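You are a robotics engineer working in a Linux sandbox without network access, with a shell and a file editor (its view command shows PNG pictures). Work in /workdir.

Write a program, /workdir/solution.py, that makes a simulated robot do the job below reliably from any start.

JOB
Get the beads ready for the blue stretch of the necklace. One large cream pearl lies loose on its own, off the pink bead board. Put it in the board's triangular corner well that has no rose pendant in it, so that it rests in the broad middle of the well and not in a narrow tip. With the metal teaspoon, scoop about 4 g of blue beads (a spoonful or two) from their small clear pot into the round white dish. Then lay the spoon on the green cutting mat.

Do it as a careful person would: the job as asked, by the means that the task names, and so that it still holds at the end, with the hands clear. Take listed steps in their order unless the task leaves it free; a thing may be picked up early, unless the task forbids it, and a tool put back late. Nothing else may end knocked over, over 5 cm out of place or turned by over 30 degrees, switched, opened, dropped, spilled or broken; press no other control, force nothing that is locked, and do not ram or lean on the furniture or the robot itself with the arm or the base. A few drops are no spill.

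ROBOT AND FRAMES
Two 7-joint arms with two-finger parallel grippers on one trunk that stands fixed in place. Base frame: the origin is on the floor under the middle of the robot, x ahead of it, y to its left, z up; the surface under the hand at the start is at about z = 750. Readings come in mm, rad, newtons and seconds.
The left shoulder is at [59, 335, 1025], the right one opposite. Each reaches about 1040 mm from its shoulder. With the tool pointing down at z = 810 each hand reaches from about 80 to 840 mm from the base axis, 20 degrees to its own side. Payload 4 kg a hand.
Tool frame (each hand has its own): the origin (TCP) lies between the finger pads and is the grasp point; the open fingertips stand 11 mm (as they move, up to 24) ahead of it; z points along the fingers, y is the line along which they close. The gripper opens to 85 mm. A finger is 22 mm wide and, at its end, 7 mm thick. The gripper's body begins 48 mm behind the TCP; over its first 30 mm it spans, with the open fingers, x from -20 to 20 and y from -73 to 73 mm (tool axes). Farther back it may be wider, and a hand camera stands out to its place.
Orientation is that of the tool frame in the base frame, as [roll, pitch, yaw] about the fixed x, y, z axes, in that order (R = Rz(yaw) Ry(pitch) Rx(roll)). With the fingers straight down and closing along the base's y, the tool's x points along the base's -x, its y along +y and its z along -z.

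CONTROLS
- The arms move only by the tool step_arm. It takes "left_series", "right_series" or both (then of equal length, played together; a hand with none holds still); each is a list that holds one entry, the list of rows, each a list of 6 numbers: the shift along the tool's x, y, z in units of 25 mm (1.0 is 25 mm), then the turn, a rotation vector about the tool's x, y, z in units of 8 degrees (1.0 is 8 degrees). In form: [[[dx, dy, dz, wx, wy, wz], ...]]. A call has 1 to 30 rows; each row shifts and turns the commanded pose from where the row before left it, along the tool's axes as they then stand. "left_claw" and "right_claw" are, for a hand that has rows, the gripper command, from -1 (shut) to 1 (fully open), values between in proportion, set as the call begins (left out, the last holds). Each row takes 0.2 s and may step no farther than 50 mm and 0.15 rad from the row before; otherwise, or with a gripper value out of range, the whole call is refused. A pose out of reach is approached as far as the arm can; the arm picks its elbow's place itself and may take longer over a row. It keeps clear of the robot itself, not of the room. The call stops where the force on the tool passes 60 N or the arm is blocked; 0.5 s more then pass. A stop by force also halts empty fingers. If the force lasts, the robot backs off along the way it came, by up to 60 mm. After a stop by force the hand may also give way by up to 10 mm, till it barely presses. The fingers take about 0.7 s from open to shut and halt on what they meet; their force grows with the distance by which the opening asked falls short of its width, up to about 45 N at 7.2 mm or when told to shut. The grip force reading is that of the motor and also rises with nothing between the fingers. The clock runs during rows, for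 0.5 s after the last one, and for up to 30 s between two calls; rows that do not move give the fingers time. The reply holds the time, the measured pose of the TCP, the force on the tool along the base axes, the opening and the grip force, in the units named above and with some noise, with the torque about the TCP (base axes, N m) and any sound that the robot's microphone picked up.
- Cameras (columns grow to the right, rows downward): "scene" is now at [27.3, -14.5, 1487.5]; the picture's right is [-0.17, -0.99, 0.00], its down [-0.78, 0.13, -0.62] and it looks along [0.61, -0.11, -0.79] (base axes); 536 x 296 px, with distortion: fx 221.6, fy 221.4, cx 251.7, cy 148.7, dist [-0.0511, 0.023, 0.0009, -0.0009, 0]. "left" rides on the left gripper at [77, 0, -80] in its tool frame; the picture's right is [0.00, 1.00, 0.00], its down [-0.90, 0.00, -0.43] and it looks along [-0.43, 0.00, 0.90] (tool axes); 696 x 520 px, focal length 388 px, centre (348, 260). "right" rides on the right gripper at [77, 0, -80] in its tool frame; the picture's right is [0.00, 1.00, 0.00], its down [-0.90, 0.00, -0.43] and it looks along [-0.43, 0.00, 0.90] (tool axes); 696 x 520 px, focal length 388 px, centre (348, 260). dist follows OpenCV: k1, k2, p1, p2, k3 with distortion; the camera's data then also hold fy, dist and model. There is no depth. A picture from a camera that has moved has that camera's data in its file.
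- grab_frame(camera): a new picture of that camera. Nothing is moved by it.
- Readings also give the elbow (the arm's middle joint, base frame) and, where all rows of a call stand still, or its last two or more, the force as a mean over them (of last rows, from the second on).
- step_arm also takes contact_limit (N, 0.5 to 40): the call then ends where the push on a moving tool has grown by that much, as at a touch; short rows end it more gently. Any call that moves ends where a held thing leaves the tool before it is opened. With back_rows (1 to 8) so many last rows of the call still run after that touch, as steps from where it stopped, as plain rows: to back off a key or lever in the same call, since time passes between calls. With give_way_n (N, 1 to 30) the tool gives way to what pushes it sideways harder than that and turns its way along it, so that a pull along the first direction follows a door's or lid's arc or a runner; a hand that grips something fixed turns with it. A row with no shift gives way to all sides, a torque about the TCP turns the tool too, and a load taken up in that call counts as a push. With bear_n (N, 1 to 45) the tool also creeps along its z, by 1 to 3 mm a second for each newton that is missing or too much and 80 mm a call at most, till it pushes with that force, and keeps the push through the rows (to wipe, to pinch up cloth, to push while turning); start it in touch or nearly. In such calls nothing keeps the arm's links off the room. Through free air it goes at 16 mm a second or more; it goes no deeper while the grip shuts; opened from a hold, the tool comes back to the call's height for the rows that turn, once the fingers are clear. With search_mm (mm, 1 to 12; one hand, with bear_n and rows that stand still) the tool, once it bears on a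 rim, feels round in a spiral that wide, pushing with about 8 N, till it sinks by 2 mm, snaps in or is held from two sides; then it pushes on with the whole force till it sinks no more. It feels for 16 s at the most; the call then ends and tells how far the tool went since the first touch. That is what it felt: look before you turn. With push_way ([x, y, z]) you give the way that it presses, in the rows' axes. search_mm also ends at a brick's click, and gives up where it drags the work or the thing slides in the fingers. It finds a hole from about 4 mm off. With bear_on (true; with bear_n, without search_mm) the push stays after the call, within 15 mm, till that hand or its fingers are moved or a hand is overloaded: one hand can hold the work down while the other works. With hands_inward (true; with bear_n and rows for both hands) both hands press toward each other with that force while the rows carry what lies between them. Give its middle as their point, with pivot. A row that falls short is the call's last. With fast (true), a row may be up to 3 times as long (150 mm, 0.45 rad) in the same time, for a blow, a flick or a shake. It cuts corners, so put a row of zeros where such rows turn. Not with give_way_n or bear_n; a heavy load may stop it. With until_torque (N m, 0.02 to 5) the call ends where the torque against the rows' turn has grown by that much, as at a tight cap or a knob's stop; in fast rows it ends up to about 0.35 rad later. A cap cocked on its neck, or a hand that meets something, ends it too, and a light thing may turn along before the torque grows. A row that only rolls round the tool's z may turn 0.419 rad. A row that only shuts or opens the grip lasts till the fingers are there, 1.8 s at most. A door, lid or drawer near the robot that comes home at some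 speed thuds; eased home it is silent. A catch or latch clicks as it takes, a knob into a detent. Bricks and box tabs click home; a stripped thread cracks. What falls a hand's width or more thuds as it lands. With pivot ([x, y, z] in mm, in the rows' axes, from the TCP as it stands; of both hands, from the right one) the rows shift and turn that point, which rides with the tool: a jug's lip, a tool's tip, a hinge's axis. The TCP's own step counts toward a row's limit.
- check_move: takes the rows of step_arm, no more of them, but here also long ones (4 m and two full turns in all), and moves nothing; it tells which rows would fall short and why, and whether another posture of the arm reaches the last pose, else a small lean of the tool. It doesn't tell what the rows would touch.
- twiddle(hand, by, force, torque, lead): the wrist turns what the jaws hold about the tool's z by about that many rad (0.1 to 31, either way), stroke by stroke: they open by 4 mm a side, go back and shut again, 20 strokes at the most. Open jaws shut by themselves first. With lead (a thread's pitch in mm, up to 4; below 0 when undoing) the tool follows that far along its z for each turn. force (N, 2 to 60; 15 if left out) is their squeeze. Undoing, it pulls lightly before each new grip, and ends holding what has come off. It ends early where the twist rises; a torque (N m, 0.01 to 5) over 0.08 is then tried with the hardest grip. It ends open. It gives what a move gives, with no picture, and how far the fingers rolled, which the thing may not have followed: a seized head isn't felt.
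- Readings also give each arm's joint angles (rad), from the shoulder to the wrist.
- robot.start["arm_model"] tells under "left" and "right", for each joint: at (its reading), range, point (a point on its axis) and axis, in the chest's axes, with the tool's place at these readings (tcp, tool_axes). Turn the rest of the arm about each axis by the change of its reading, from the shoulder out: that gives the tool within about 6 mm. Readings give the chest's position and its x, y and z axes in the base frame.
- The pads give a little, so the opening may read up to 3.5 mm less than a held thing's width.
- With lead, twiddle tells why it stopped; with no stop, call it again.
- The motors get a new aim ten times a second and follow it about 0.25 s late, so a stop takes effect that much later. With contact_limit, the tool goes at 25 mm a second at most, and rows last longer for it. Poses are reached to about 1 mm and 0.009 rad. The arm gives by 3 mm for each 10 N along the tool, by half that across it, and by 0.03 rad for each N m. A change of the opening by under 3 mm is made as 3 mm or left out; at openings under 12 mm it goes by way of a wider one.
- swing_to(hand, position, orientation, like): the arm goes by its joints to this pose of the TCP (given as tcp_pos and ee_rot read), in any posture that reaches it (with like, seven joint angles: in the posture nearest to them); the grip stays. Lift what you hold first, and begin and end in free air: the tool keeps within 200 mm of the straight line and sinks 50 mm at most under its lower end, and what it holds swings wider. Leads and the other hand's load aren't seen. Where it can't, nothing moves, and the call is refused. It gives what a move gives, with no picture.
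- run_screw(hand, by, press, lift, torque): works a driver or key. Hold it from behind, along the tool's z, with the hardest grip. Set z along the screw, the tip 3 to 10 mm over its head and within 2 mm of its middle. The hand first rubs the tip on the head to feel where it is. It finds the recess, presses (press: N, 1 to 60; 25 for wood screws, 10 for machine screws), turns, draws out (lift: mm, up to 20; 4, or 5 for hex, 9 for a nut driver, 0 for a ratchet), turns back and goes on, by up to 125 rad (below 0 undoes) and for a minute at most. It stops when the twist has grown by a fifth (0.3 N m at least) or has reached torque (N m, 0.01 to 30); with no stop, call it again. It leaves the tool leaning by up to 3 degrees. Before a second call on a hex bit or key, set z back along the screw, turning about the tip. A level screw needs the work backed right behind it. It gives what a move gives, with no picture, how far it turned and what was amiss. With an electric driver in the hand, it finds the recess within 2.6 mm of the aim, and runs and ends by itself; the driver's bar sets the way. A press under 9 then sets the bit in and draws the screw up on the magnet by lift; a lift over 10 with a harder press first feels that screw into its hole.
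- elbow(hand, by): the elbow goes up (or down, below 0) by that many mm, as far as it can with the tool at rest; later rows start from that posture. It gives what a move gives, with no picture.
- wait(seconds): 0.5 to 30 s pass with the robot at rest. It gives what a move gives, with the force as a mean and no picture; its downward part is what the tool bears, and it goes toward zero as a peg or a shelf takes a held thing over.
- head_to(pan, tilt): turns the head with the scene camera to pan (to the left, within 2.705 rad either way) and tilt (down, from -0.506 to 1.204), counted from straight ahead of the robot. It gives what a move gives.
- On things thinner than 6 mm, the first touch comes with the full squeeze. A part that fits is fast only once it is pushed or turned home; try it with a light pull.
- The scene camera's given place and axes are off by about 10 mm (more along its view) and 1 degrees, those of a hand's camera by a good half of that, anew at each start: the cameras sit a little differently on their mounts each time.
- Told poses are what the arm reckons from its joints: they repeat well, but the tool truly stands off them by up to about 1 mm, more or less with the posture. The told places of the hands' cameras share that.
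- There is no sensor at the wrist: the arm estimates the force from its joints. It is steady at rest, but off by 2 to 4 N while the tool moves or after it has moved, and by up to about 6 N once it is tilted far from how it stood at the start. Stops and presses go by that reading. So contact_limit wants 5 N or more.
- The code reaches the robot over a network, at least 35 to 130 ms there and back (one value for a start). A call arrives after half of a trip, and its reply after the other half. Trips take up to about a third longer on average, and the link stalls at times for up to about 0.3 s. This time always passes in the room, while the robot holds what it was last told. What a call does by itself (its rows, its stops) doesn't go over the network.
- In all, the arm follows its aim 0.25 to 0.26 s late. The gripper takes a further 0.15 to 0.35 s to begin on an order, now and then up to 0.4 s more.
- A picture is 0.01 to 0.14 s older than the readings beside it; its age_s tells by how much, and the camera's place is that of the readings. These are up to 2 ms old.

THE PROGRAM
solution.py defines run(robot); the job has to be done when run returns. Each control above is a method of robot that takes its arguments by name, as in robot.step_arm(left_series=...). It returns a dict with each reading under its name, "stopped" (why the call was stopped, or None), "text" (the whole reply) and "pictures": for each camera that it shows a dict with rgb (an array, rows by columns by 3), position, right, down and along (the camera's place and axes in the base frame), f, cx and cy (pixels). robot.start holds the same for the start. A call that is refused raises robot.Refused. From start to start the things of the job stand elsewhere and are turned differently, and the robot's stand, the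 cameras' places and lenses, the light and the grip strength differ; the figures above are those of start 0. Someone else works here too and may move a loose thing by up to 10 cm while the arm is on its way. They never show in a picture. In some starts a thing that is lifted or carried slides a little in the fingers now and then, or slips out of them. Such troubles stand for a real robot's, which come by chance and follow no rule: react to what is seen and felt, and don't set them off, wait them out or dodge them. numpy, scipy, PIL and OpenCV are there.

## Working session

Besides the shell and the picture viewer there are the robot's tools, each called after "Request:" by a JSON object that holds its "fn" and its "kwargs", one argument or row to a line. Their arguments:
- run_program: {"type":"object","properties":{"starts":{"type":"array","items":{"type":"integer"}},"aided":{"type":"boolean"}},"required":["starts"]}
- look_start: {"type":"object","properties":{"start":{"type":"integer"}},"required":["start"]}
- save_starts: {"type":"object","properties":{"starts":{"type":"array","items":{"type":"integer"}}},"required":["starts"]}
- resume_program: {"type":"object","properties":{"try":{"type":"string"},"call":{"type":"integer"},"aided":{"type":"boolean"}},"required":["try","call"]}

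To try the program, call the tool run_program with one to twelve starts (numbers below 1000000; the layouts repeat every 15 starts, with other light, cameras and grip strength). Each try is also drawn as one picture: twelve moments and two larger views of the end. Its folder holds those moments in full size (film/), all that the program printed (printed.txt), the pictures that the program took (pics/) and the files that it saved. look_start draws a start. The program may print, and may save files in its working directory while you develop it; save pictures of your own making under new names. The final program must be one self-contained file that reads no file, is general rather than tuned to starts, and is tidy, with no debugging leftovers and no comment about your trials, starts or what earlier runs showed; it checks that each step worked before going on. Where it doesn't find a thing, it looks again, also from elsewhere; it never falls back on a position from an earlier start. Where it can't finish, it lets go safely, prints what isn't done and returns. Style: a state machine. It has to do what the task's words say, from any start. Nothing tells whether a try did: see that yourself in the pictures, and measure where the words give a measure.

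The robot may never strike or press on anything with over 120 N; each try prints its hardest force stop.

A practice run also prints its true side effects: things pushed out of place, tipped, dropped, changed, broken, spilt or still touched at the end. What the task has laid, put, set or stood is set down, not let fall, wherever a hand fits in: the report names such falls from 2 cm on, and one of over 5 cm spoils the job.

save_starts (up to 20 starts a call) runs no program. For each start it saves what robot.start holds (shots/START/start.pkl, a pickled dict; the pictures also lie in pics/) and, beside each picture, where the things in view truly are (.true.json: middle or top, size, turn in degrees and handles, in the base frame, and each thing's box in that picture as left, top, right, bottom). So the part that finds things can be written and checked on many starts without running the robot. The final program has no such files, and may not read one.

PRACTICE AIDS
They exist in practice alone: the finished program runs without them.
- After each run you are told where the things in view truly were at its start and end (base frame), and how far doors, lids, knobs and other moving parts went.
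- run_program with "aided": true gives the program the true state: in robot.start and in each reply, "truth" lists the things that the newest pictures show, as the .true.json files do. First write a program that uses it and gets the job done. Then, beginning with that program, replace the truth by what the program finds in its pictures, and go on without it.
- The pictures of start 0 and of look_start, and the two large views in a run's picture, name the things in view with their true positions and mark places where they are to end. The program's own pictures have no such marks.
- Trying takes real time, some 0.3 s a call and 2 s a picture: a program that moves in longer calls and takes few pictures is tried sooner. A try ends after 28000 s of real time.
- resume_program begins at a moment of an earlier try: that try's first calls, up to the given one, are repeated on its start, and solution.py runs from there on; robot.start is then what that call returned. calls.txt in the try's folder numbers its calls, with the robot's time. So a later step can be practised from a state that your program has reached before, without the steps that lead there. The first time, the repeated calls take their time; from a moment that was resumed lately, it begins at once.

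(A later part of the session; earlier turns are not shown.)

View /tmp/hand0.png

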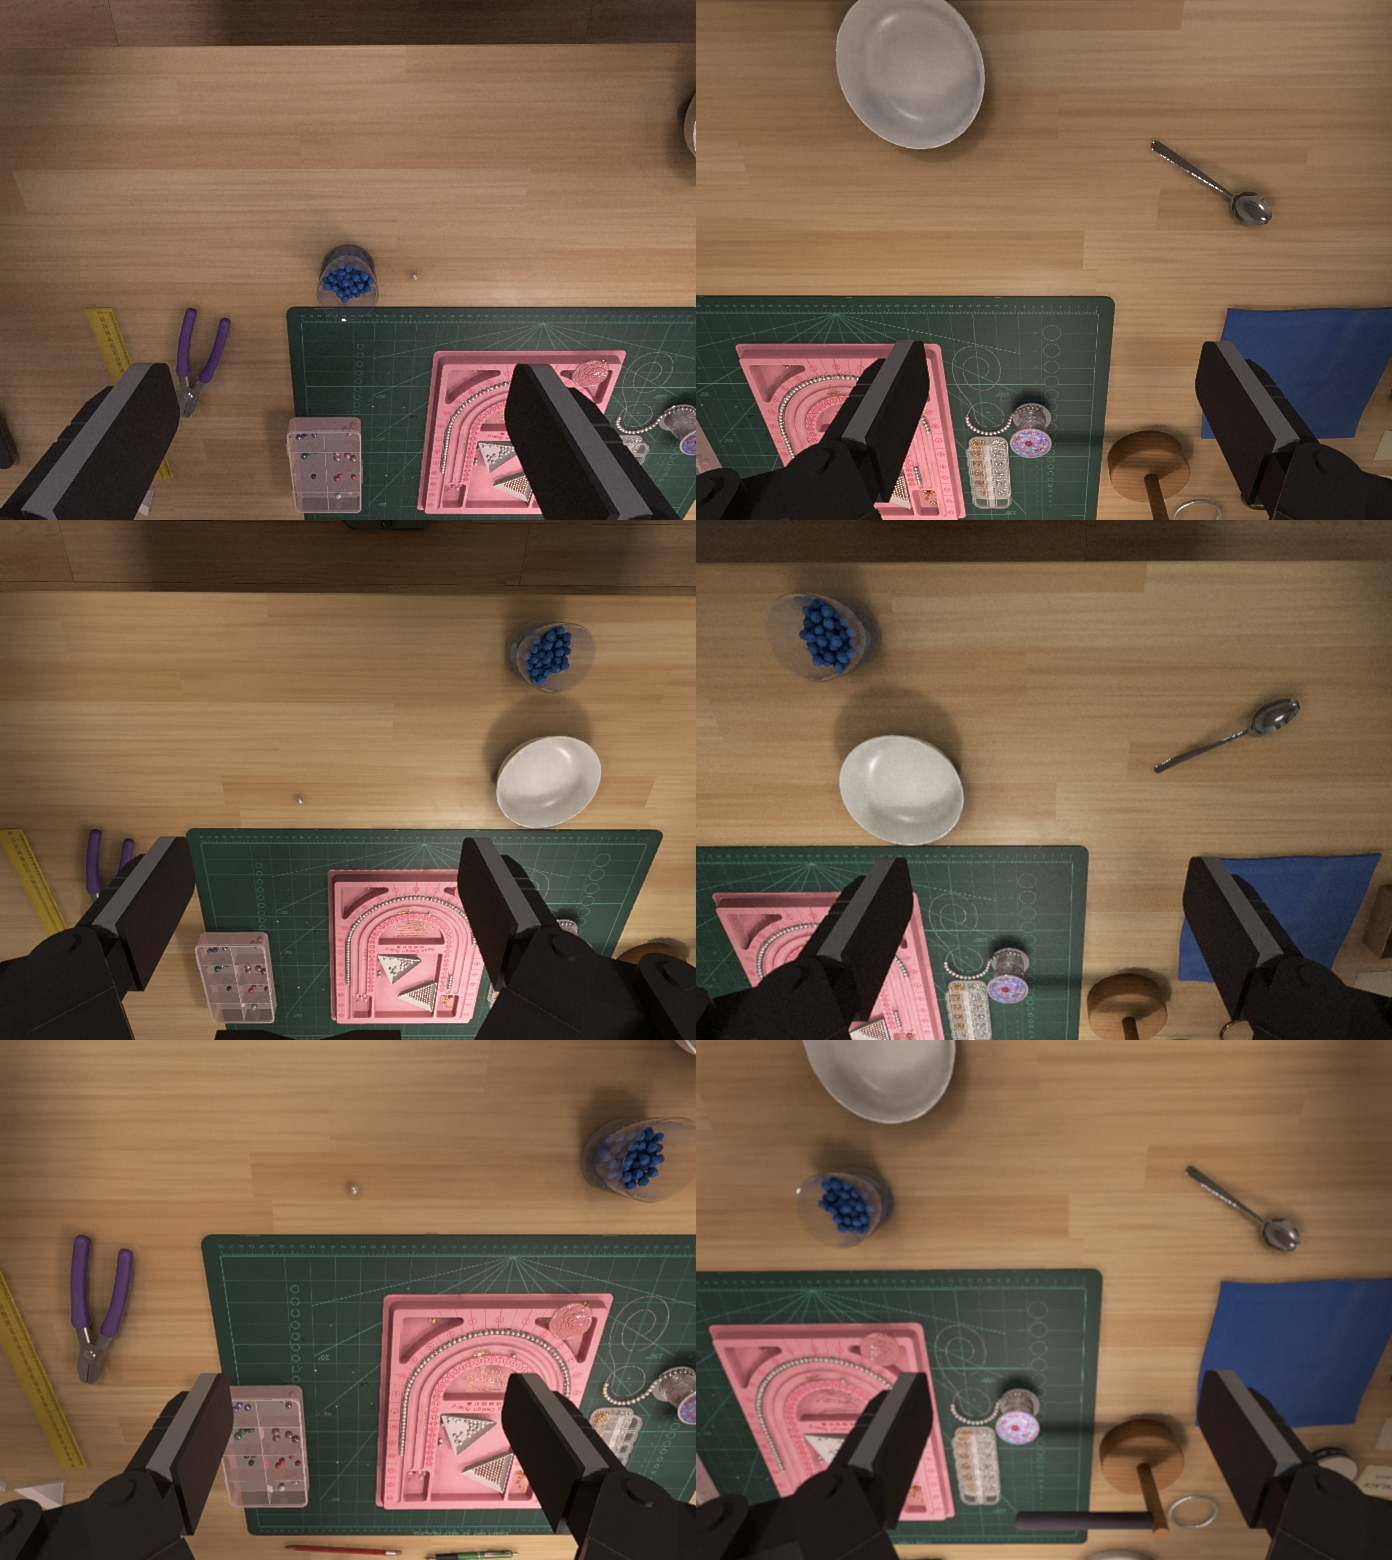

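View /tmp/hand1.png

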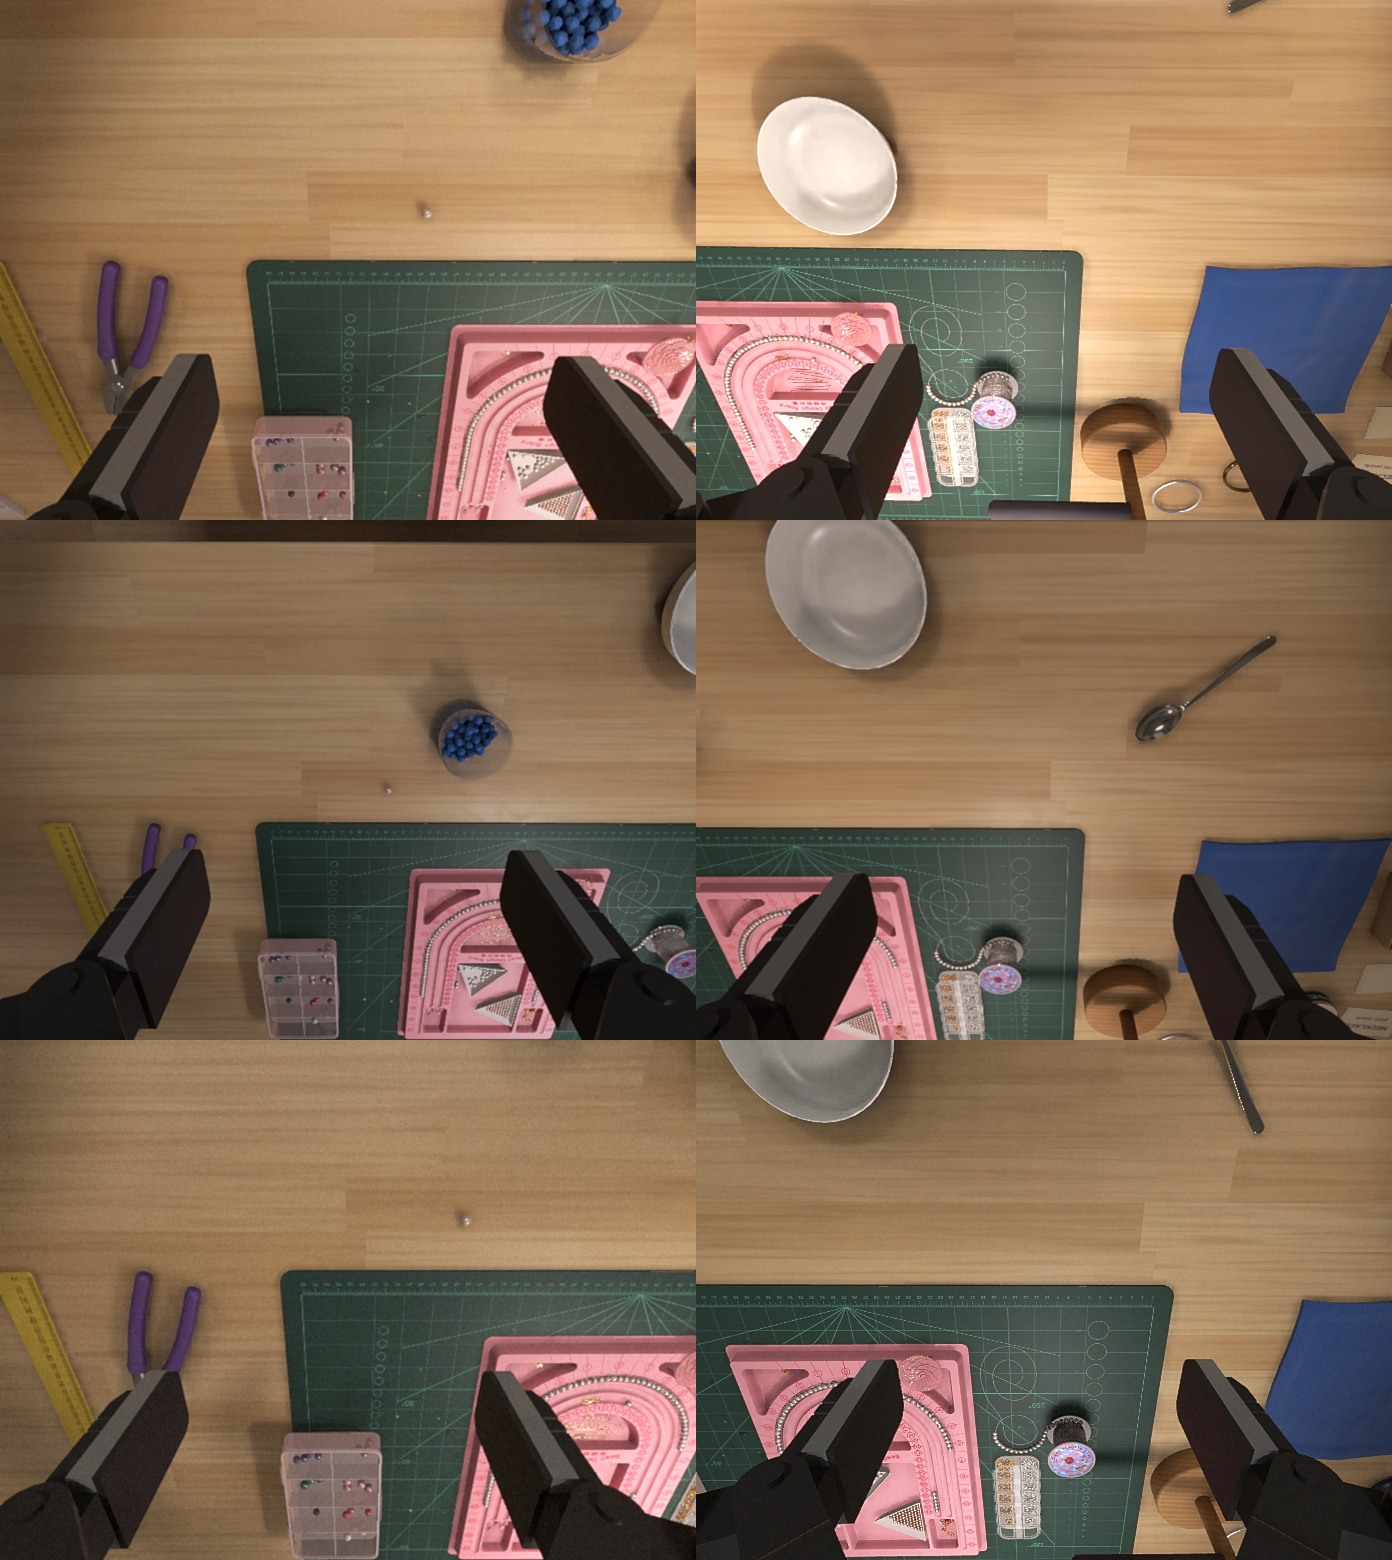

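```bash
cd /workdir && which gcc g++ cc clang; python3 -m pip list 2>/dev/null; python3 - <<'E'
import pickle
for s in range(20):
    st=pickle.load(open(f'/workdir/shots/{s}/start.pkl','rb'))
    p=st['pictures']
    import numpy as np
    print(s,[ (c,p[c]['f'],p[c]['cx'],p[c]['cy'],p[c]['rgb'].shape[:2], 'dist' in p[c]) for c in p], np.round(p['left']['position']-st['left_tcp_pos'],1), np.round(p['right']['position']-st['right_tcp_pos'],1), p['left']['along'], p['right']['along'])
E
```

```text
0 [('scene', 221.6, 251.7, 148.7, (296, 536), True), ('right', 387.6, 348.0, 260.0, (520, 696), False), ('left', 387.6, 348.0, 260.0, (520, 696), False)] [-76.7  -0.6  79.9] [-76.9   0.   80.4] [ 0.4308 -0.0026 -0.9025] [ 0.4308 -0.0023 -0.9024]
1 [('scene', 213.1, 251.7, 148.7, (296, 536), True), ('right', 387.6, 348.0, 260.0, (520, 696), False), ('left', 387.6, 348.0, 260.0, (520, 696), False)] [-77.4   0.1  79.6] [-77.    0.   80.1] [ 0.4322 -0.001  -0.9018] [ 4.314e-01 -2.000e-04 -9.022e-01]
2 [('scene', 212.8, 251.7, 148.7, (296, 536), True), ('right', 387.6, 348.0, 260.0, (520, 696), False), ('left', 387.6, 348.0, 260.0, (520, 696), False)] [-76.7  -0.1  79.5] [-76.8  -0.1  79.9] [ 0.4312 -0.0013 -0.9022] [ 4.304e-01 -7.000e-04 -9.027e-01]
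3 [('scene', 223.9, 251.7, 148.7, (296, 536), True), ('right', 387.6, 348.0, 260.0, (520, 696), False), ('left', 387.6, 348.0, 260.0, (520, 696), False)] [-76.5  -0.3  79.8] [-76.7   0.2  80.3] [ 4.281e-01  4.000e-04 -9.037e-01] [ 4.276e-01  3.000e-04 -9.040e-01]
4 [('scene', 221.4, 251.7, 148.7, (296, 536), True), ('right', 387.6, 348.0, 260.0, (520, 696), False), ('left', 387.6, 348.0, 260.0, (520, 696), False)] [-77.    0.   79.8] [-76.8   0.   80. ] [ 0.4317 -0.0011 -0.9019] [ 4.320e-01  3.000e-04 -9.019e-01]
5 [('scene', 218.5, 251.7, 148.7, (296, 536), True), ('right', 387.6, 348.0, 260.0, (520, 696), False), ('left', 387.6, 348.0, 260.0, (520, 696), False)] [-77.3   0.2  80.2] [-77.5   0.2  80.4] [ 4.290e-01 -1.000e-04 -9.032e-01] [ 4.320e-01 -8.000e-04 -9.019e-01]
6 [('scene', 206.7, 251.7, 148.7, (296, 536), True), ('right', 387.6, 348.0, 260.0, (520, 696), False), ('left', 387.6, 348.0, 260.0, (520, 696), False)] [-76.3  -0.4  80. ] [-76.9   0.2  80.1] [ 4.294e-01 -1.000e-04 -9.031e-01] [ 4.311e-01 -9.000e-04 -9.023e-01]
7 [('scene', 234.7, 251.7, 148.7, (296, 536), True), ('right', 387.6, 348.0, 260.0, (520, 696), False), ('left', 387.6, 348.0, 260.0, (520, 696), False)] [-77.    0.7  79.7] [-79.2   0.   79.4] [ 0.4312 -0.0021 -0.9023] [ 0.4315 -0.0013 -0.902 ]
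8 [('scene', 223.2, 251.7, 148.7, (296, 536), True), ('right', 387.6, 348.0, 260.0, (520, 696), False), ('left', 387.6, 348.0, 260.0, (520, 696), False)] [-77.8   0.3  79.5] [-77.   -0.1  80. ] [ 4.292e-01 -2.000e-04 -9.032e-01] [ 4.303e-01  3.000e-04 -9.027e-01]
9 [('scene', 248.3, 251.7, 148.7, (296, 536), True), ('right', 387.6, 348.0, 260.0, (520, 696), False), ('left', 387.6, 348.0, 260.0, (520, 696), False)] [-76.5   0.3  79.7] [-77.    0.1  80.4] [ 4.305e-01  1.000e-04 -9.025e-01] [ 4.310e-01 -9.000e-04 -9.023e-01]
10 [('scene', 193.7, 251.7, 148.7, (296, 536), True), ('right', 387.6, 348.0, 260.0, (520, 696), False), ('left', 387.6, 348.0, 260.0, (520, 696), False)] [-76.5   0.1  79.8] [-76.8   0.4  80.1] [ 4.277e-01 -2.000e-04 -9.040e-01] [ 4.285e-01 -6.000e-04 -9.035e-01]
11 [('scene', 241.4, 251.7, 148.7, (296, 536), True), ('right', 387.6, 348.0, 260.0, (520, 696), False), ('left', 387.6, 348.0, 260.0, (520, 696), False)] [-76.2  -0.6  79.2] [-76.7  -0.1  80.3] [ 4.311e-01 -7.000e-04 -9.023e-01] [ 4.307e-01 -2.000e-04 -9.024e-01]
12 [('scene', 191.0, 251.7, 148.7, (296, 536), True), ('right', 387.6, 348.0, 260.0, (520, 696), False), ('left', 387.6, 348.0, 260.0, (520, 696), False)] [-76.8  -0.2  79.9] [-76.9   0.   79.8] [ 4.318e-01 -5.000e-04 -9.019e-01] [ 4.328e-01  8.000e-04 -9.015e-01]
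13 [('scene', 220.0, 251.7, 148.7, (296, 536), True), ('right', 387.6, 348.0, 260.0, (520, 696), False), ('left', 387.6, 348.0, 260.0, (520, 696), False)] [-77.2   0.1  79.9] [-76.9  -0.2  80.3] [ 4.306e-01 -7.000e-04 -9.025e-01] [ 0.4296 -0.0012 -0.903 ]
14 [('scene', 218.8, 251.7, 148.7, (296, 536), True), ('right', 387.6, 348.0, 260.0, (520, 696), False), ('left', 387.6, 348.0, 260.0, (520, 696), False)] [-77.   -0.4  80. ] [-76.5   0.   80.3] [ 4.282e-01 -3.000e-04 -9.036e-01] [ 4.297e-01  1.000e-04 -9.030e-01]
15 [('scene', 239.1, 251.7, 148.7, (296, 536), True), ('right', 387.6, 348.0, 260.0, (520, 696), False), ('left', 387.6, 348.0, 260.0, (520, 696), False)] [-77.    0.2  79.7] [-77.1   0.1  80.2] [ 4.303e-01  9.000e-04 -9.027e-01] [ 4.313e-01  4.000e-04 -9.023e-01]
16 [('scene', 186.9, 251.7, 148.7, (296, 536), True), ('right', 387.6, 348.0, 260.0, (520, 696), False), ('left', 387.6, 348.0, 260.0, (520, 696), False)] [-76.8  -0.4  79.7] [-76.9   0.3  80.1] [ 4.297e-01  3.000e-04 -9.030e-01] [ 4.290e-01  3.000e-04 -9.033e-01]
17 [('scene', 202.7, 251.7, 148.7, (296, 536), True), ('right', 387.6, 348.0, 260.0, (520, 696), False), ('left', 387.6, 348.0, 260.0, (520, 696), False)] [-76.4  -0.2  79.7] [-76.9   0.1  80.4] [ 4.324e-01  6.000e-04 -9.017e-01] [ 4.308e-01  5.000e-04 -9.025e-01]
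18 [('scene', 228.5, 251.7, 148.7, (296, 536), True), ('right', 387.6, 348.0, 260.0, (520, 696), False), ('left', 387.6, 348.0, 260.0, (520, 696), False)] [-76.3   0.2  79.8] [-76.9   0.3  80.2] [ 4.314e-01 -3.000e-04 -9.021e-01] [ 4.326e-01  6.000e-04 -9.016e-01]
19 [('scene', 240.8, 251.7, 148.7, (296, 536), True), ('right', 387.6, 348.0, 260.0, (520, 696), False), ('left', 387.6, 348.0, 260.0, (520, 696), False)] [-76.4   0.   80.1] [-76.8   0.2  80.3] [ 0.4295 -0.0018 -0.903 ] [ 4.293e-01 -6.000e-04 -9.032e-01]which: no gcc in (/usr/local/sbin:/usr/local/bin:/usr/sbin:/usr/bin:/sbin:/bin)
which: no g++ in (/usr/local/sbin:/usr/local/bin:/usr/sbin:/usr/bin:/sbin:/bin)
which: no cc in (/usr/local/sbin:/usr/local/bin:/usr/sbin:/usr/bin:/sbin:/bin)
which: no clang in (/usr/local/sbin:/usr/local/bin:/usr/sbin:/usr/bin:/sbin:/bin)
```

```bash
mkdir -p /workdir/dev && cd /workdir && cat > dev/base.py <<'E'
import numpy as np, cv2, pickle, time, math
from scipy.spatial.transform import Rotation as Rot

DOWN = np.array([[-1., 0, 0], [0, 1, 0], [0, 0, -1]])
def rz(a): return Rot.from_euler('z', a, degrees=True).as_matrix()
def ry(a): return Rot.from_euler('y', a, degrees=True).as_matrix()
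def rx(a): return Rot.from_euler('x', a, degrees=True).as_matrix()

class Bot:
    def __init__(s, robot):
        s.r = robot; s.last = robot.start; s.n = 0; s.shots = []
    def pose(s, h, rep=None):
        rep = rep or s.last
        return np.array(rep[h + '_tcp_pos'], float), Rot.from_euler('xyz', rep[h + '_ee_rot']).as_matrix()
    def rows(s, p, R, p1, R1, step=40., turn=0.13):
        rv = Rot.from_matrix(R.T @ R1).as_rotvec()
        n = max(1, int(np.ceil(max(np.linalg.norm(p1 - p) / step, np.linalg.norm(rv) / turn))))
        out = []; Rc = R
        for i in range(n):
            out.append(list(map(float, np.r_[Rc.T @ (p1 - p) / n / 25, np.degrees(rv / n) / 8])))
            Rc = Rc @ Rot.from_rotvec(rv / n).as_matrix()
        return out
    def play(s, h, rows, claw=None, **kw):
        for i in range(0, len(rows), 30):
            a = {h + '_series': [rows[i:i + 30]]}
            if claw is not None: a[h + '_claw'] = claw
            s.last = s.r.step_arm(**a, **kw)
            if s.last['stopped']:
                print('  stopped:', s.last['stopped']); break
        return s.last
    def path(s, h, pts, claw=None, step=40., turn=0.13, **kw):
        p, R = s.pose(h); rows = []
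        for p1, R1 in pts:
            p1 = np.array(p1, float); rows += s.rows(p, R, p1, R1, step, turn); p, R = p1, R1
        s.play(h, rows, claw, **kw)
        q, Q = s.pose(h)
        return q - p, np.degrees(Rot.from_matrix(Q @ R.T).as_rotvec())
    def go(s, h, p1, R1=None, claw=None, **kw):
        if R1 is None: R1 = s.pose(h)[1]
        return s.path(h, [(p1, R1)], claw, **kw)
    def grip(s, h, mm, n=5):
        s.play(h, [[0] * 6] * n, claw=float(np.clip(mm / 42.5 - 1, -1, 1)))
        return s.last[h + '_gripper_width']
    def shot(s, cam, tag=''):
        rep = s.r.grab_frame(camera=cam)
        pic = dict(rep['pictures'][cam]); pic['tag'] = tag; pic['cam'] = cam
        pic['rep'] = {k: v for k, v in s.last.items() if k not in ('pictures',)}
        pic['truth'] = rep.get('truth')
        pickle.dump(pic, open(f'shot_{s.n:03d}_{tag}.pkl', 'wb')); s.n += 1
        return pic
def look_from(target, R, dist):
    """TCP such that the hand camera's axis hits target at that distance."""
    along = R @ np.array([-0.4305, 0, 0.9026])
    return np.array(target, float) - along * dist - R @ np.array([77., 0, -80])
E
cat > dev/e1.py <<'E'
def run(robot):
    b = Bot(robot)
    T = {t['name']: t for t in robot.start['truth']}
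    print(robot.start['truth'])
    pot = np.array(T['pot of blue beads']['centre']); sp = np.array(T['teaspoon']['centre'])
    t0=time.time()
    print(b.go('right', look_from(pot, DOWN, 220), DOWN), time.time()-t0)
    print(b.last['text']); print(b.last.keys(), b.last['pictures'].keys())
    rep = robot.grab_frame(camera='right'); print(rep.keys(), rep['text'], time.time()-t0)
    R = ry(25.5) @ DOWN
    print(b.go('right', look_from(pot+[0,0,30], R, 150), R)); b.shot('right','pot_top')
    print(b.last['text'])
    well = np.array(T['bead board corner well']['top'])
    print(b.go('right', look_from(well, R, 200), R)); b.shot('right','well_top')
    print(b.go('right', look_from(well, R, 140), R)); b.shot('right','well_top2')
    print(b.go('right', look_from(well, DOWN, 160), DOWN)); b.shot('right','well3')
    print(b.go('right', look_from(well+[120,90,0], R, 400), R)); b.shot('right','board')
    # spoon
    yaw = T['teaspoon']['yaw']
    R = rz(yaw-90) @ ry(25.5) @ DOWN
    print(b.go('left', look_from(sp, R, 160), R)); b.shot('left','spoon_top')
    R = rz(yaw-90) @ DOWN
    print(b.go('left', look_from(sp, R, 160), R)); b.shot('left','spoon_obl')
    print(b.last['text'])
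    b.grip('left',0); b.shot('left','shut'); print(b.last['text'])
    b.grip('left',20); b.shot('left','w20'); print(b.last['text'])
E
cat dev/base.py dev/e1.py > solution.py
```

```text
(no output)
```

Request:
{"fn": "run_program", "kwargs": {
  "starts": [0],
  "aided": true
}}

```text
start 0: the program ran to its end; ended at 21 s after 20 calls; force stops 0; side effects: none; picture: runs/002_start0/film.png
truly, at the start (base frame, mm): 8 mm cream pearl bead middle [600.0, -210.0, 754.0], turned -90.0 degrees; bead board corner well top [744.0, -142.0, 755.0], turned -90.0 degrees; teaspoon middle [517.0, 340.0, 757.0], turned 59.0 degrees; pot of blue beads middle [591.0, -285.0, 780.0], turned 110.0 degrees; sorting dish middle [424.0, 78.0, 766.0], turned -162.0 degrees; cutting mat middle [868.0, -50.0, 751.0], turned -90.0 degrees; rose pendant middle [730.0, 15.0, 769.0], turned -90.0 degrees; beading line spool middle [821.0, 166.0, 773.0], turned -90.0 degrees
truly, at the end (base frame, mm): bead board corner well top [744.0, -142.0, 755.0], turned -90.0 degrees; teaspoon middle [517.0, 340.0, 757.0], turned 59.0 degrees; pot of blue beads middle [591.0, -285.0, 780.0], turned 110.0 degrees; sorting dish middle [424.0, 78.0, 766.0], turned -162.0 degrees; cutting mat middle [868.0, -50.0, 751.0], turned -90.0 degrees; cream pearl bead middle [772.0, -125.0, 766.0], turned -98.0 degrees; blue pearl bead middle [768.0, -121.0, 766.0], turned -62.0 degrees; cream pearl bead middle [776.0, -129.0, 766.0], turned -62.0 degrees; cream pearl bead middle [764.0, -117.0, 766.0], turned -95.0 degrees; blue pearl bead middle [781.0, -132.0, 766.0], turned -88.0 degrees; cream pearl bead middle [761.0, -112.0, 766.0], turned 136.0 degrees; cream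 pearl bead middle [786.0, -135.0, 766.0], turned -52.0 degrees; blue pearl bead middle [758.0, -107.0, 766.0], turned 46.0 degrees; cream pearl bead middle [791.0, -138.0, 766.0], turned -81.0 degrees; cream pearl bead middle [755.0, -103.0, 766.0], turned -89.0 degrees; blue pearl bead middle [796.0, -141.0, 766.0], turned -143.0 degrees
truly, parts that move: bead organiser lid turns from 0 (shut) to 110 (open) degrees: -0 at the start, -0 to -0 on the way, -0 at the end; 4 mm gold ring lid turns from 0 (shut) to 105 (open) degrees: -0 at the start, -0 to -0 on the way, -0 at the end; 5 mm gold ring lid turns from 0 (shut) to 105 (open) degrees: -0 at the start, -0 to -0 on the way, -0 at the end; 6 mm gold ring lid turns from 0 (shut) to 105 (open) degrees: -0 at the start, -0 to -0 on the way, -0 at the end; 4 mm silver ring lid turns from 0 (shut) to 105 (open) degrees: -0 at the start, -0 to -0 on the way, -0 at the end; 7 mm gold ring lid turns from 0 (shut) to 105 (open) degrees: -0 at the start, -0 to -0 on the way, -0 at the end
tact_force: [-1.0, -0.8, 0.7]
left_moment: [0.16, -0.21, -0.27]
left_gripper_width: 85.1
left_gripper_force: 0.0
left_joint angles: [-0.602, 0.913, -1.026, 1.738, 0.909, 1.04, 2.927]
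left_elbow: [327.2, 523.8, 1286.9]
right_tcp_pos: [756.7, -138.3, 830.2]
right_ee_rot: [3.136, -0.011, -3.14]
right_contact_force: [0.2, -1.4, 0.2]
right_moment: [0.06, 0.02, -0.01]
right_gripper_width: 85.1
right_gripper_force: 0.1
right_joint angles: [0.251, 1.393, -0.466, 0.073, 0.452, 1.691, 2.859]
right_elbow: [462.0, -233.0, 1102.0]
left joints allow a turn about the tool's z of: [0.349, -6.283]
chest position: [-0.0, 0.0, 1024.8]
chest axes: [[1.0, 0.0001, 0.0001], [-0.0001, 1.0, 0.0], [-0.0001, 0.0, 1.0]]
head pan, tilt: [-0.171, 0.906]
time: 18.0
left_tcp_pos: [523.0, 334.8, 821.9]
left_ee_rot: [3.136, 0.0, 2.596]
left_contact_force: [-1.0, -0.3, 0.9]
left_mean force: [-0.89, -0.37, 0.96]
left_moment: [-0.01, -0.21, -0.07]
left_gripper_width: 0.0
left_gripper_force: 35.4
left_joint angles: [-0.606, 0.913, -1.026, 1.74, 0.909, 1.038, 2.929]
left_elbow: [325.7, 524.1, 1286.8]
right_tcp_pos: [756.8, -138.4, 830.0]
right_ee_rot: [3.136, -0.011, -3.14]
right_contact_force: [0.3, -2.0, 0.1]
right_mean force: [0.28, -2.02, 0.08]
right_moment: [0.12, -0.01, -0.04]
right_gripper_width: 85.1
right_gripper_force: 0.1
right_joint angles: [0.25, 1.393, -0.466, 0.073, 0.452, 1.691, 2.859]
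right_elbow: [462.0, -233.0, 1102.0]
left joints allow a turn about the tool's z of: [0.349, -6.283]
chest position: [0.1, 0.0, 1024.8]
chest axes: [[1.0, 0.0, 0.0], [0.0, 1.0, 0.0], [0.0, 0.0, 1.0]]
head pan, tilt: [-0.171, 0.906]
time: 20.4
left_tcp_pos: [523.0, 334.8, 821.9]
left_ee_rot: [3.136, 0.0, 2.596]
left_contact_force: [-0.9, -0.2, 1.0]
left_mean force: [-0.97, -0.24, 0.97]
left_moment: [-0.02, -0.2, -0.07]
left_gripper_width: 20.0
left_gripper_force: 0.1
left_joint angles: [-0.606, 0.913, -1.026, 1.74, 0.909, 1.038, 2.929]
left_elbow: [325.7, 524.1, 1286.8]
right_tcp_pos: [756.8, -138.3, 830.0]
right_ee_rot: [3.136, -0.011, -3.14]
right_contact_force: [0.3, -2.0, 0.1]
right_mean force: [0.3, -1.99, 0.07]
right_moment: [0.11, -0.01, -0.03]
right_gripper_width: 85.1
right_gripper_force: 0.1
right_joint angles: [0.25, 1.393, -0.466, 0.073, 0.452, 1.691, 2.859]
right_elbow: [462.0, -233.0, 1102.0]
left joints allow a turn about the tool's z of: [0.349, -6.283]
chest position: [0.1, 0.0, 1024.8]
chest axes: [[1.0, 0.0, 0.0], [0.0, 1.0, 0.0], [0.0, 0.0, 1.0]]
head pan, tilt: [-0.171, 0.906]
```

```bash
cd /workdir/runs/002_start0 && ls . pics film && head -c 5000 printed.txt && cat calls.txt
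```

```text
.:
calls.txt
film
film.png
pics
printed.txt
shot_000_pot_top.pkl
shot_001_well_top.pkl
shot_002_well_top2.pkl
shot_003_well3.pkl
shot_004_board.pkl
shot_005_spoon_top.pkl
shot_006_spoon_obl.pkl
shot_007_shut.pkl
shot_008_w20.pkl
solution.py

film:
00_0s.png
01_0s.png
02_5s.png
03_5s.png
04_5s.png
05_12s.png
06_12s.png
07_18s.png
08_18s.png
09_18s.png
10_21s.png
11_21s.png

pics:
000_left.json
000_left.png
000_right.json
000_right.png
000_scene.json
000_scene.png
002_right.json
002_right.png
004_right.json
004_right.png
007_right.json
007_right.png
009_right.json
009_right.png
011_right.json
011_right.png
014_right.json
014_right.png
016_left.json
016_left.png
018_left.json
018_left.png
021_left.json
021_left.png
023_left.json
023_left.png
[{'name': '8 mm cream pearl bead', 'centre': [600.0, -210.0, 754.0], 'size': [8.0, 8.0, 8.0], 'yaw': -90.0, 'tilt': 0, 'foot_top_z': [750.0, 758.0]}, {'name': 'bead board corner well', 'top': [744.0, -142.0, 755.0], 'size': [22.0, 22.0], 'yaw': -90.0}, {'name': 'teaspoon', 'centre': [517.0, 340.0, 757.0], 'size': [140.0, 29.0, 14.0], 'yaw': 59.0, 'tilt': 0, 'foot_top_z': [750.0, 764.0], 'handles': [[507.0, 323.0, 757.0]]}, {'name': 'pot of blue beads', 'centre': [591.0, -285.0, 780.0], 'size': [62.0, 60.0, 60.0], 'yaw': 110.0, 'tilt': 0, 'foot_top_z': [750.0, 810.0]}, {'name': 'sorting dish', 'centre': [424.0, 78.0, 766.0], 'size': [116.0, 113.0, 31.0], 'yaw': -162.0, 'tilt': 0, 'foot_top_z': [750.0, 781.0]}, {'name': 'cutting mat', 'centre': [868.0, -50.0, 751.0], 'size': [620.0, 450.0, 3.0], 'yaw': -90.0, 'tilt': 0, 'foot_top_z': [750.0, 753.0]}, {'name': 'rose pendant', 'centre': [730.0, 15.0, 769.0], 'size': [44.0, 47.0, 7.0], 'yaw': -90.0, 'tilt': 0, 'foot_top_z': [766.0, 773.0]}, {'name': 'beading line spool', 'centre':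 [821.0, 166.0, 773.0], 'size': [49.0, 49.0, 40.0], 'yaw': -90.0, 'tilt': 0, 'foot_top_z': [753.0, 793.0]}]
(array([ 0.21 ,  0.5  , -0.572]), array([0.0339332 , 0.11459847, 0.02330527])) 1.6413946151733398
time: 1.9
left_tcp_pos: [509.0, 190.0, 1031.5]
left_ee_rot: [-3.142, 0.0, 3.141]
left_contact_force: [0.5, 0.1, -0.1]
left_moment: [-0.08, -0.05, -0.12]
left_gripper_width: 85.1
left_gripper_force: 0.1
left_joint angles: [-0.194, 0.525, -0.826, 1.377, 0.382, 1.401, 2.515]
left_elbow: [261.0, 376.9, 1391.1]
right_tcp_pos: [573.5, -284.5, 898.0]
right_ee_rot: [3.141, -0.002, 3.142]
right_contact_force: [-1.0, -0.3, 0.2]
right_moment: [0.06, -0.12, 0.1]
right_gripper_width: 85.1
right_gripper_force: 0.0
right_joint angles: [-0.469, 0.899, -1.101, 1.456, 0.812, 1.286, 2.435]
right_elbow: [346.1, -484.8, 1291.0]
right joints allow a turn about the tool's z of: [6.283, -0.873]
chest position: [0.1, 0.0, 1024.8]
chest axes: [[1.0, 0.0, 0.0], [0.0, 1.0, 0.0], [0.0, 0.0, 1.0]]
head pan, tilt: [-0.171, 0.906]
dict_keys(['stopped', 'text', 'time', 'left_tcp_pos', 'left_ee_rot', 'left_contact_force', 'left_moment', 'left_gripper_width', 'left_gripper_force', 'left_joint angles', 'left_elbow', 'right_tcp_pos', 'right_ee_rot', 'right_contact_force', 'right_moment', 'right_gripper_width', 'right_gripper_force', 'right_joint angles', 'right_elbow', "right joints allow a turn about the tool's z of", 'chest position', 'chest axes', 'head pan, tilt', 'truth', 'pictures']) dict_keys([])
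dict_keys(['stopped', 'text', 'taken', 'truth', 'pictures']) taken 2.5226354598999023
(array([-0.36063181, -0.6       ,  1.25490148]), array([-0.08201363,  0.1114433 , -0.28107023]))
time: 3.7
left_tcp_pos: [508.9, 189.9, 1031.6]
left_ee_rot: [-3.142, 0.0, 3.141]
left_contact_force: [0.0, 0.2, -0.2]
left_moment: [-0.06, -0.14, -0.08]
left_gripper_width: 85.1
left_gripper_force: 0.1
left_joint angles: [-0.194, 0.524, -0.826, 1.379, 0.382, 1.401, 2.515]
left_elbow: [261.0, 376.9, 1391.1]
right_tcp_pos: [625.7, -285.6, 855.9]
right_ee_rot: [-3.14, -0.447, 3.136]
right_contact_force: [-0.3, -1.7, -0.3]
right_moment: [0.04, 0.07, -0.18]
right_gripper_width: 85.1
right_gripper_force: 0.1
right_joint angles: [-0.11, 1.299, -0.941, 0.511, 0.756, 1.955, 2.815]
right_elbow: [460.0, -381.9, 1143.1]
right joints allow a turn about the tool's z of: [6.109, -0.175]
chest position: [-0.0, 0.0, 1024.8]
chest axes: [[1.0, 0.0, 0.0001], [0.0, 1.0, 0.0], [-0.0001, 0.0, 1.0]]
head pan, tilt: [-0.171, 0.906]
(array([-131.96144936, -123.5       ,    5.05447624]), array([-0.08237013, -0.00323016, -0.16656114]))
(array([-130.0604683 , -122.1       ,   63.45498653]), array([-0.18624161, -0.17493101, -0.1175097 ]))
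(array([-1.22 , -1.   ,  0.084]), array([ 0.09128625, -0.11456449,  0.03404778]))
(array([-142.26471958,  -85.9       , -219.44722473]), array([ 3.34315195e-01, -2.48121256e+01,  1.66579309e-02]))
(array([ 0.54703271,  0.55764453, -0.34518357]), array([-0.3383582, -0.0014103,  0.2211266]))
(array([-0.56019848, -1.51789083,  0.984     ]), array([ 0.37226927, -0.22508792, -0.31745064]))
time: 15.4
left_tcp_pos: [523.4, 334.3, 822.4]
left_ee_rot: [3.134, 0.0, 2.595]
left_contact_force: [-1.0, -0.8, 0.7]
left_moment: [0.16, -0.21, -0.27]
left_gripper_width: 85.1
left_gripper_force: 0.0
left_joint angles: [-0.602, 0.913, -1.026, 1.738, 0.909, 1.04, 2.927]
left_elbow: [327.2, 523.8, 1286.9]
right_tcp_pos: [756.7, -138.3, 830.2]
right_ee_rot: [3.136, -0.011, -3.14]
right_contact_force: [0.2, -1.4, 0.2]
right_moment: [0.06, 0.02, -0.01]
right_gripper_width: 85.1
right_gripper_force: 0.1
right_joint angles: [0.251, 1.393, -0.466, 0.073, 0.452, 1.691, 2.859]
right_elbow: [462.0, -233.0, 1102.0]
left joints allow a turn about the tool's z of: [0.349, -6.283]
chest position: [-0.0, 0.0, 1024.8]
chest axes: [[1.0, 0.0001, 0.0001], [-0.0001, 1.0, 0.0], [-0.0001, 0.0, 1.0]]
head pan, tilt: [-0.171, 0.906]
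time: 18.0
left_tcp_pos: [523.0, 334.8, 821.9]1 1.9 s step_arm
2 2.1 s grab_frame
3 3.7 s step_arm
4 3.8 s grab_frame
5 5.1 s step_arm
6 5.2 s grab_frame
7 6.5 s step_arm
8 6.8 s grab_frame
9 9.2 s step_arm
10 9.4 s grab_frame
11 11.6 s step_arm
12 11.8 s grab_frame
13 13.8 s step_arm
14 14.0 s grab_frame
15 15.4 s step_arm
16 15.6 s grab_frame
17 18.0 s step_arm
18 18.1 s grab_frame
19 20.4 s step_arm
20 20.5 s grab_frame
```

```bash
cd /workdir/runs/002_start0/pics && python3 - <<'E'
import cv2,numpy as np
n=['004_right','002_right','011_right','016_left','018_left','021_left']
ims=[cv2.imread(x+'.png') for x in n]
cv2.imwrite('/tmp/a.png',np.vstack([np.hstack(ims[i:i+2]) for i in range(0,6,2)]))
E
```

```text
(no output)
```

View /tmp/a.png

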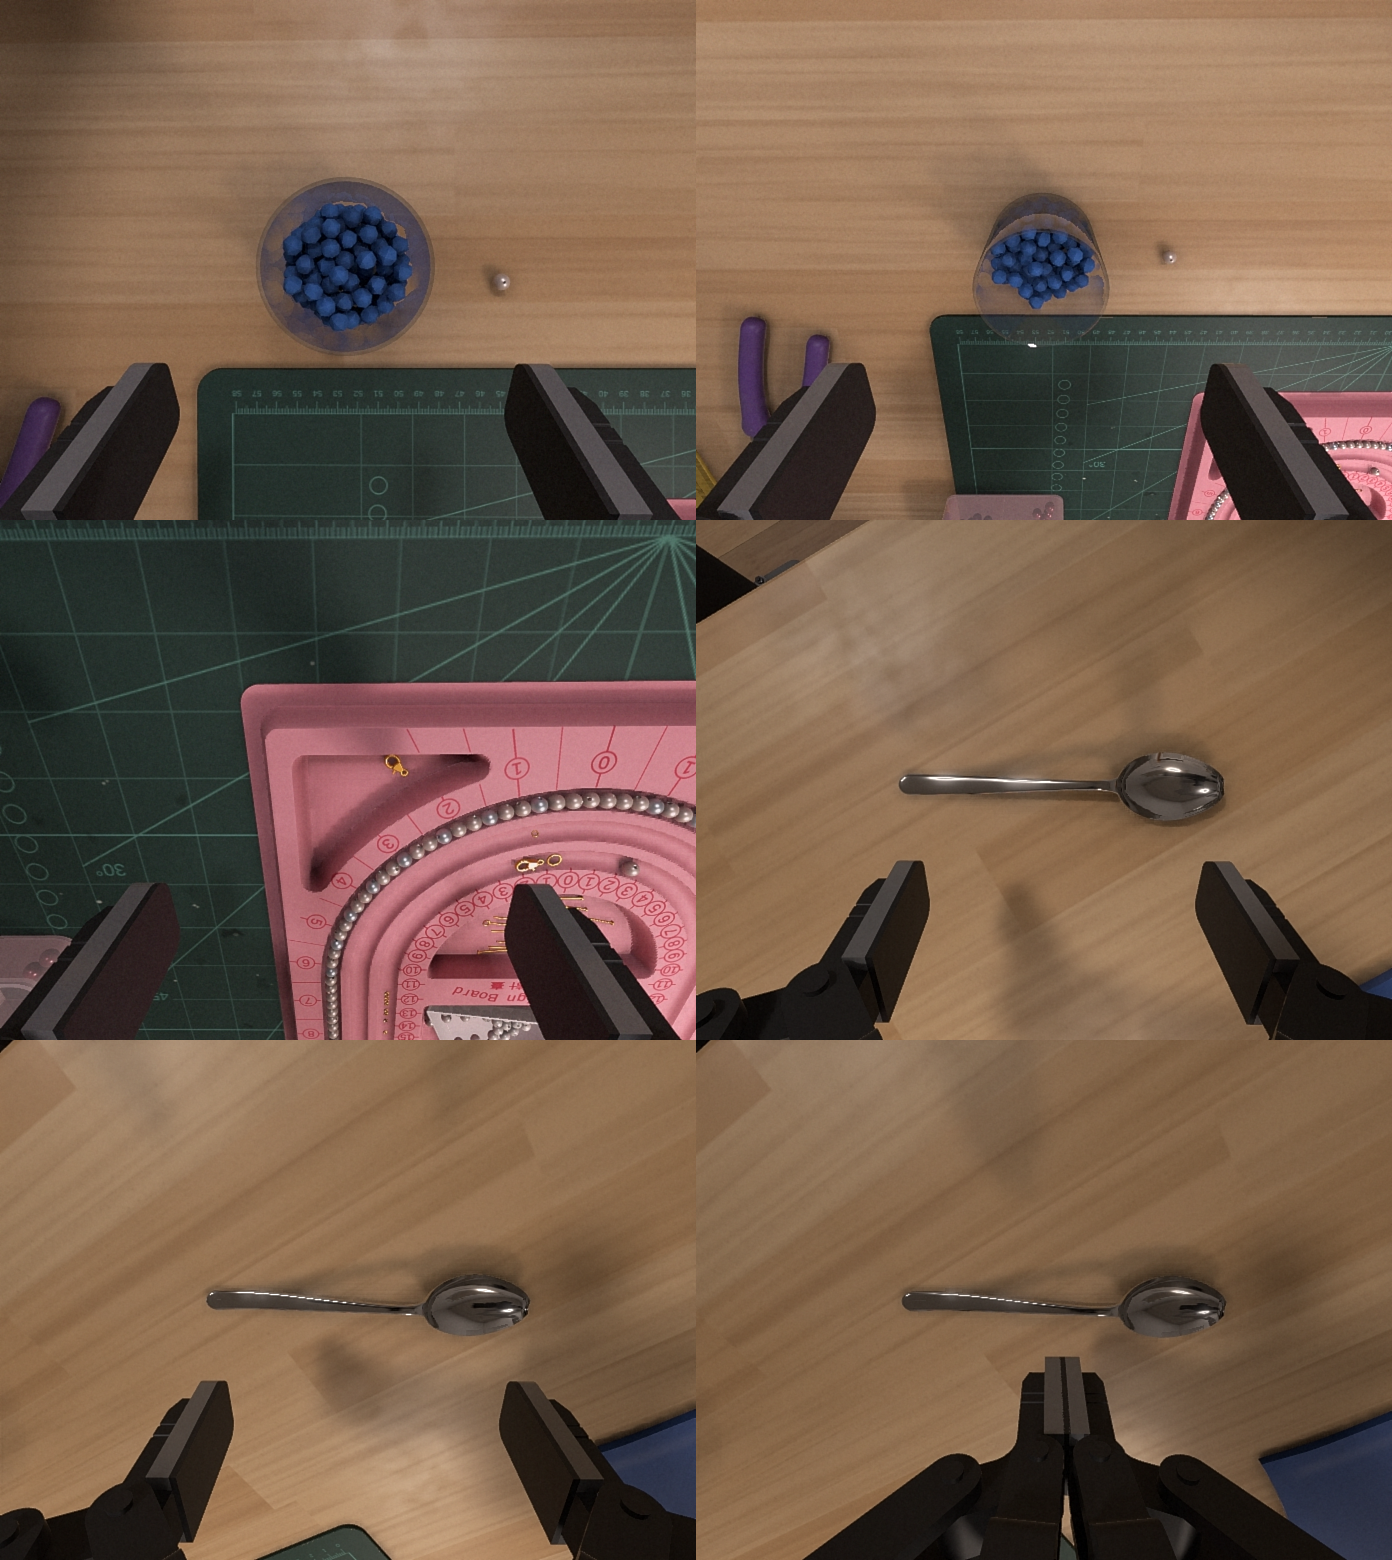

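```bash
cd /workdir && cat > dev/e2.py <<'E'
def low(yaw, pitch):
    # tool pointing along yaw, pitch below the horizontal, camera underneath
    return rz(yaw) @ ry(-(90-pitch)) @ DOWN
def cam_at(c, R): return np.array(c,float) - R @ np.array([77.,0,-80])
def run(robot):
    b = Bot(robot)
    T = {t['name']: t for t in robot.start['truth']}
    pot = np.array(T['pot of blue beads']['centre']); sp = np.array(T['teaspoon']['centre'])
    yaw = T['teaspoon']['yaw']
    # spoon side view
    a = yaw-90; u = np.array([np.cos(np.radians(a)), np.sin(np.radians(a)), 0])
    R = low(a, 45)
    c = sp - 140*u; c[2] = 900
    print(b.go('left', cam_at(c,R), R))
    c[2] = 790
    print(b.go('left', cam_at(c,R), R, step=20)); b.shot('left','spoon_side')
    c[2] = 900
    print(b.go('left', cam_at(c,R), R)); b.shot('left','spoon_side2')
    # pot side view
    R = low(0, 42); c = pot - [170,0,0]; c[2] = 900
    print(b.go('right', cam_at(c,R), R)); b.shot('right','pot_side0')
    c[2] = 795
    print(b.go('right', cam_at(c,R), R, step=20)); b.shot('right','pot_side')
    c[2] = 950
    print(b.go('right', cam_at(c,R), R))
    R = rz(-40) @ low(0,75)
    print(b.go('right', look_from([720,-800,770], R, 300), R)); b.shot('right','scale')
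    print([ (t['name'], t.get('centre'), t.get('size')) for t in b.last['truth']])
    print(robot.check_move(right_series=[[[0,0,-2,0,0,0],[-20,0,0,0,0,0]]]))
E
cat dev/base.py dev/e2.py > solution.py
```

```text
(no output)
```

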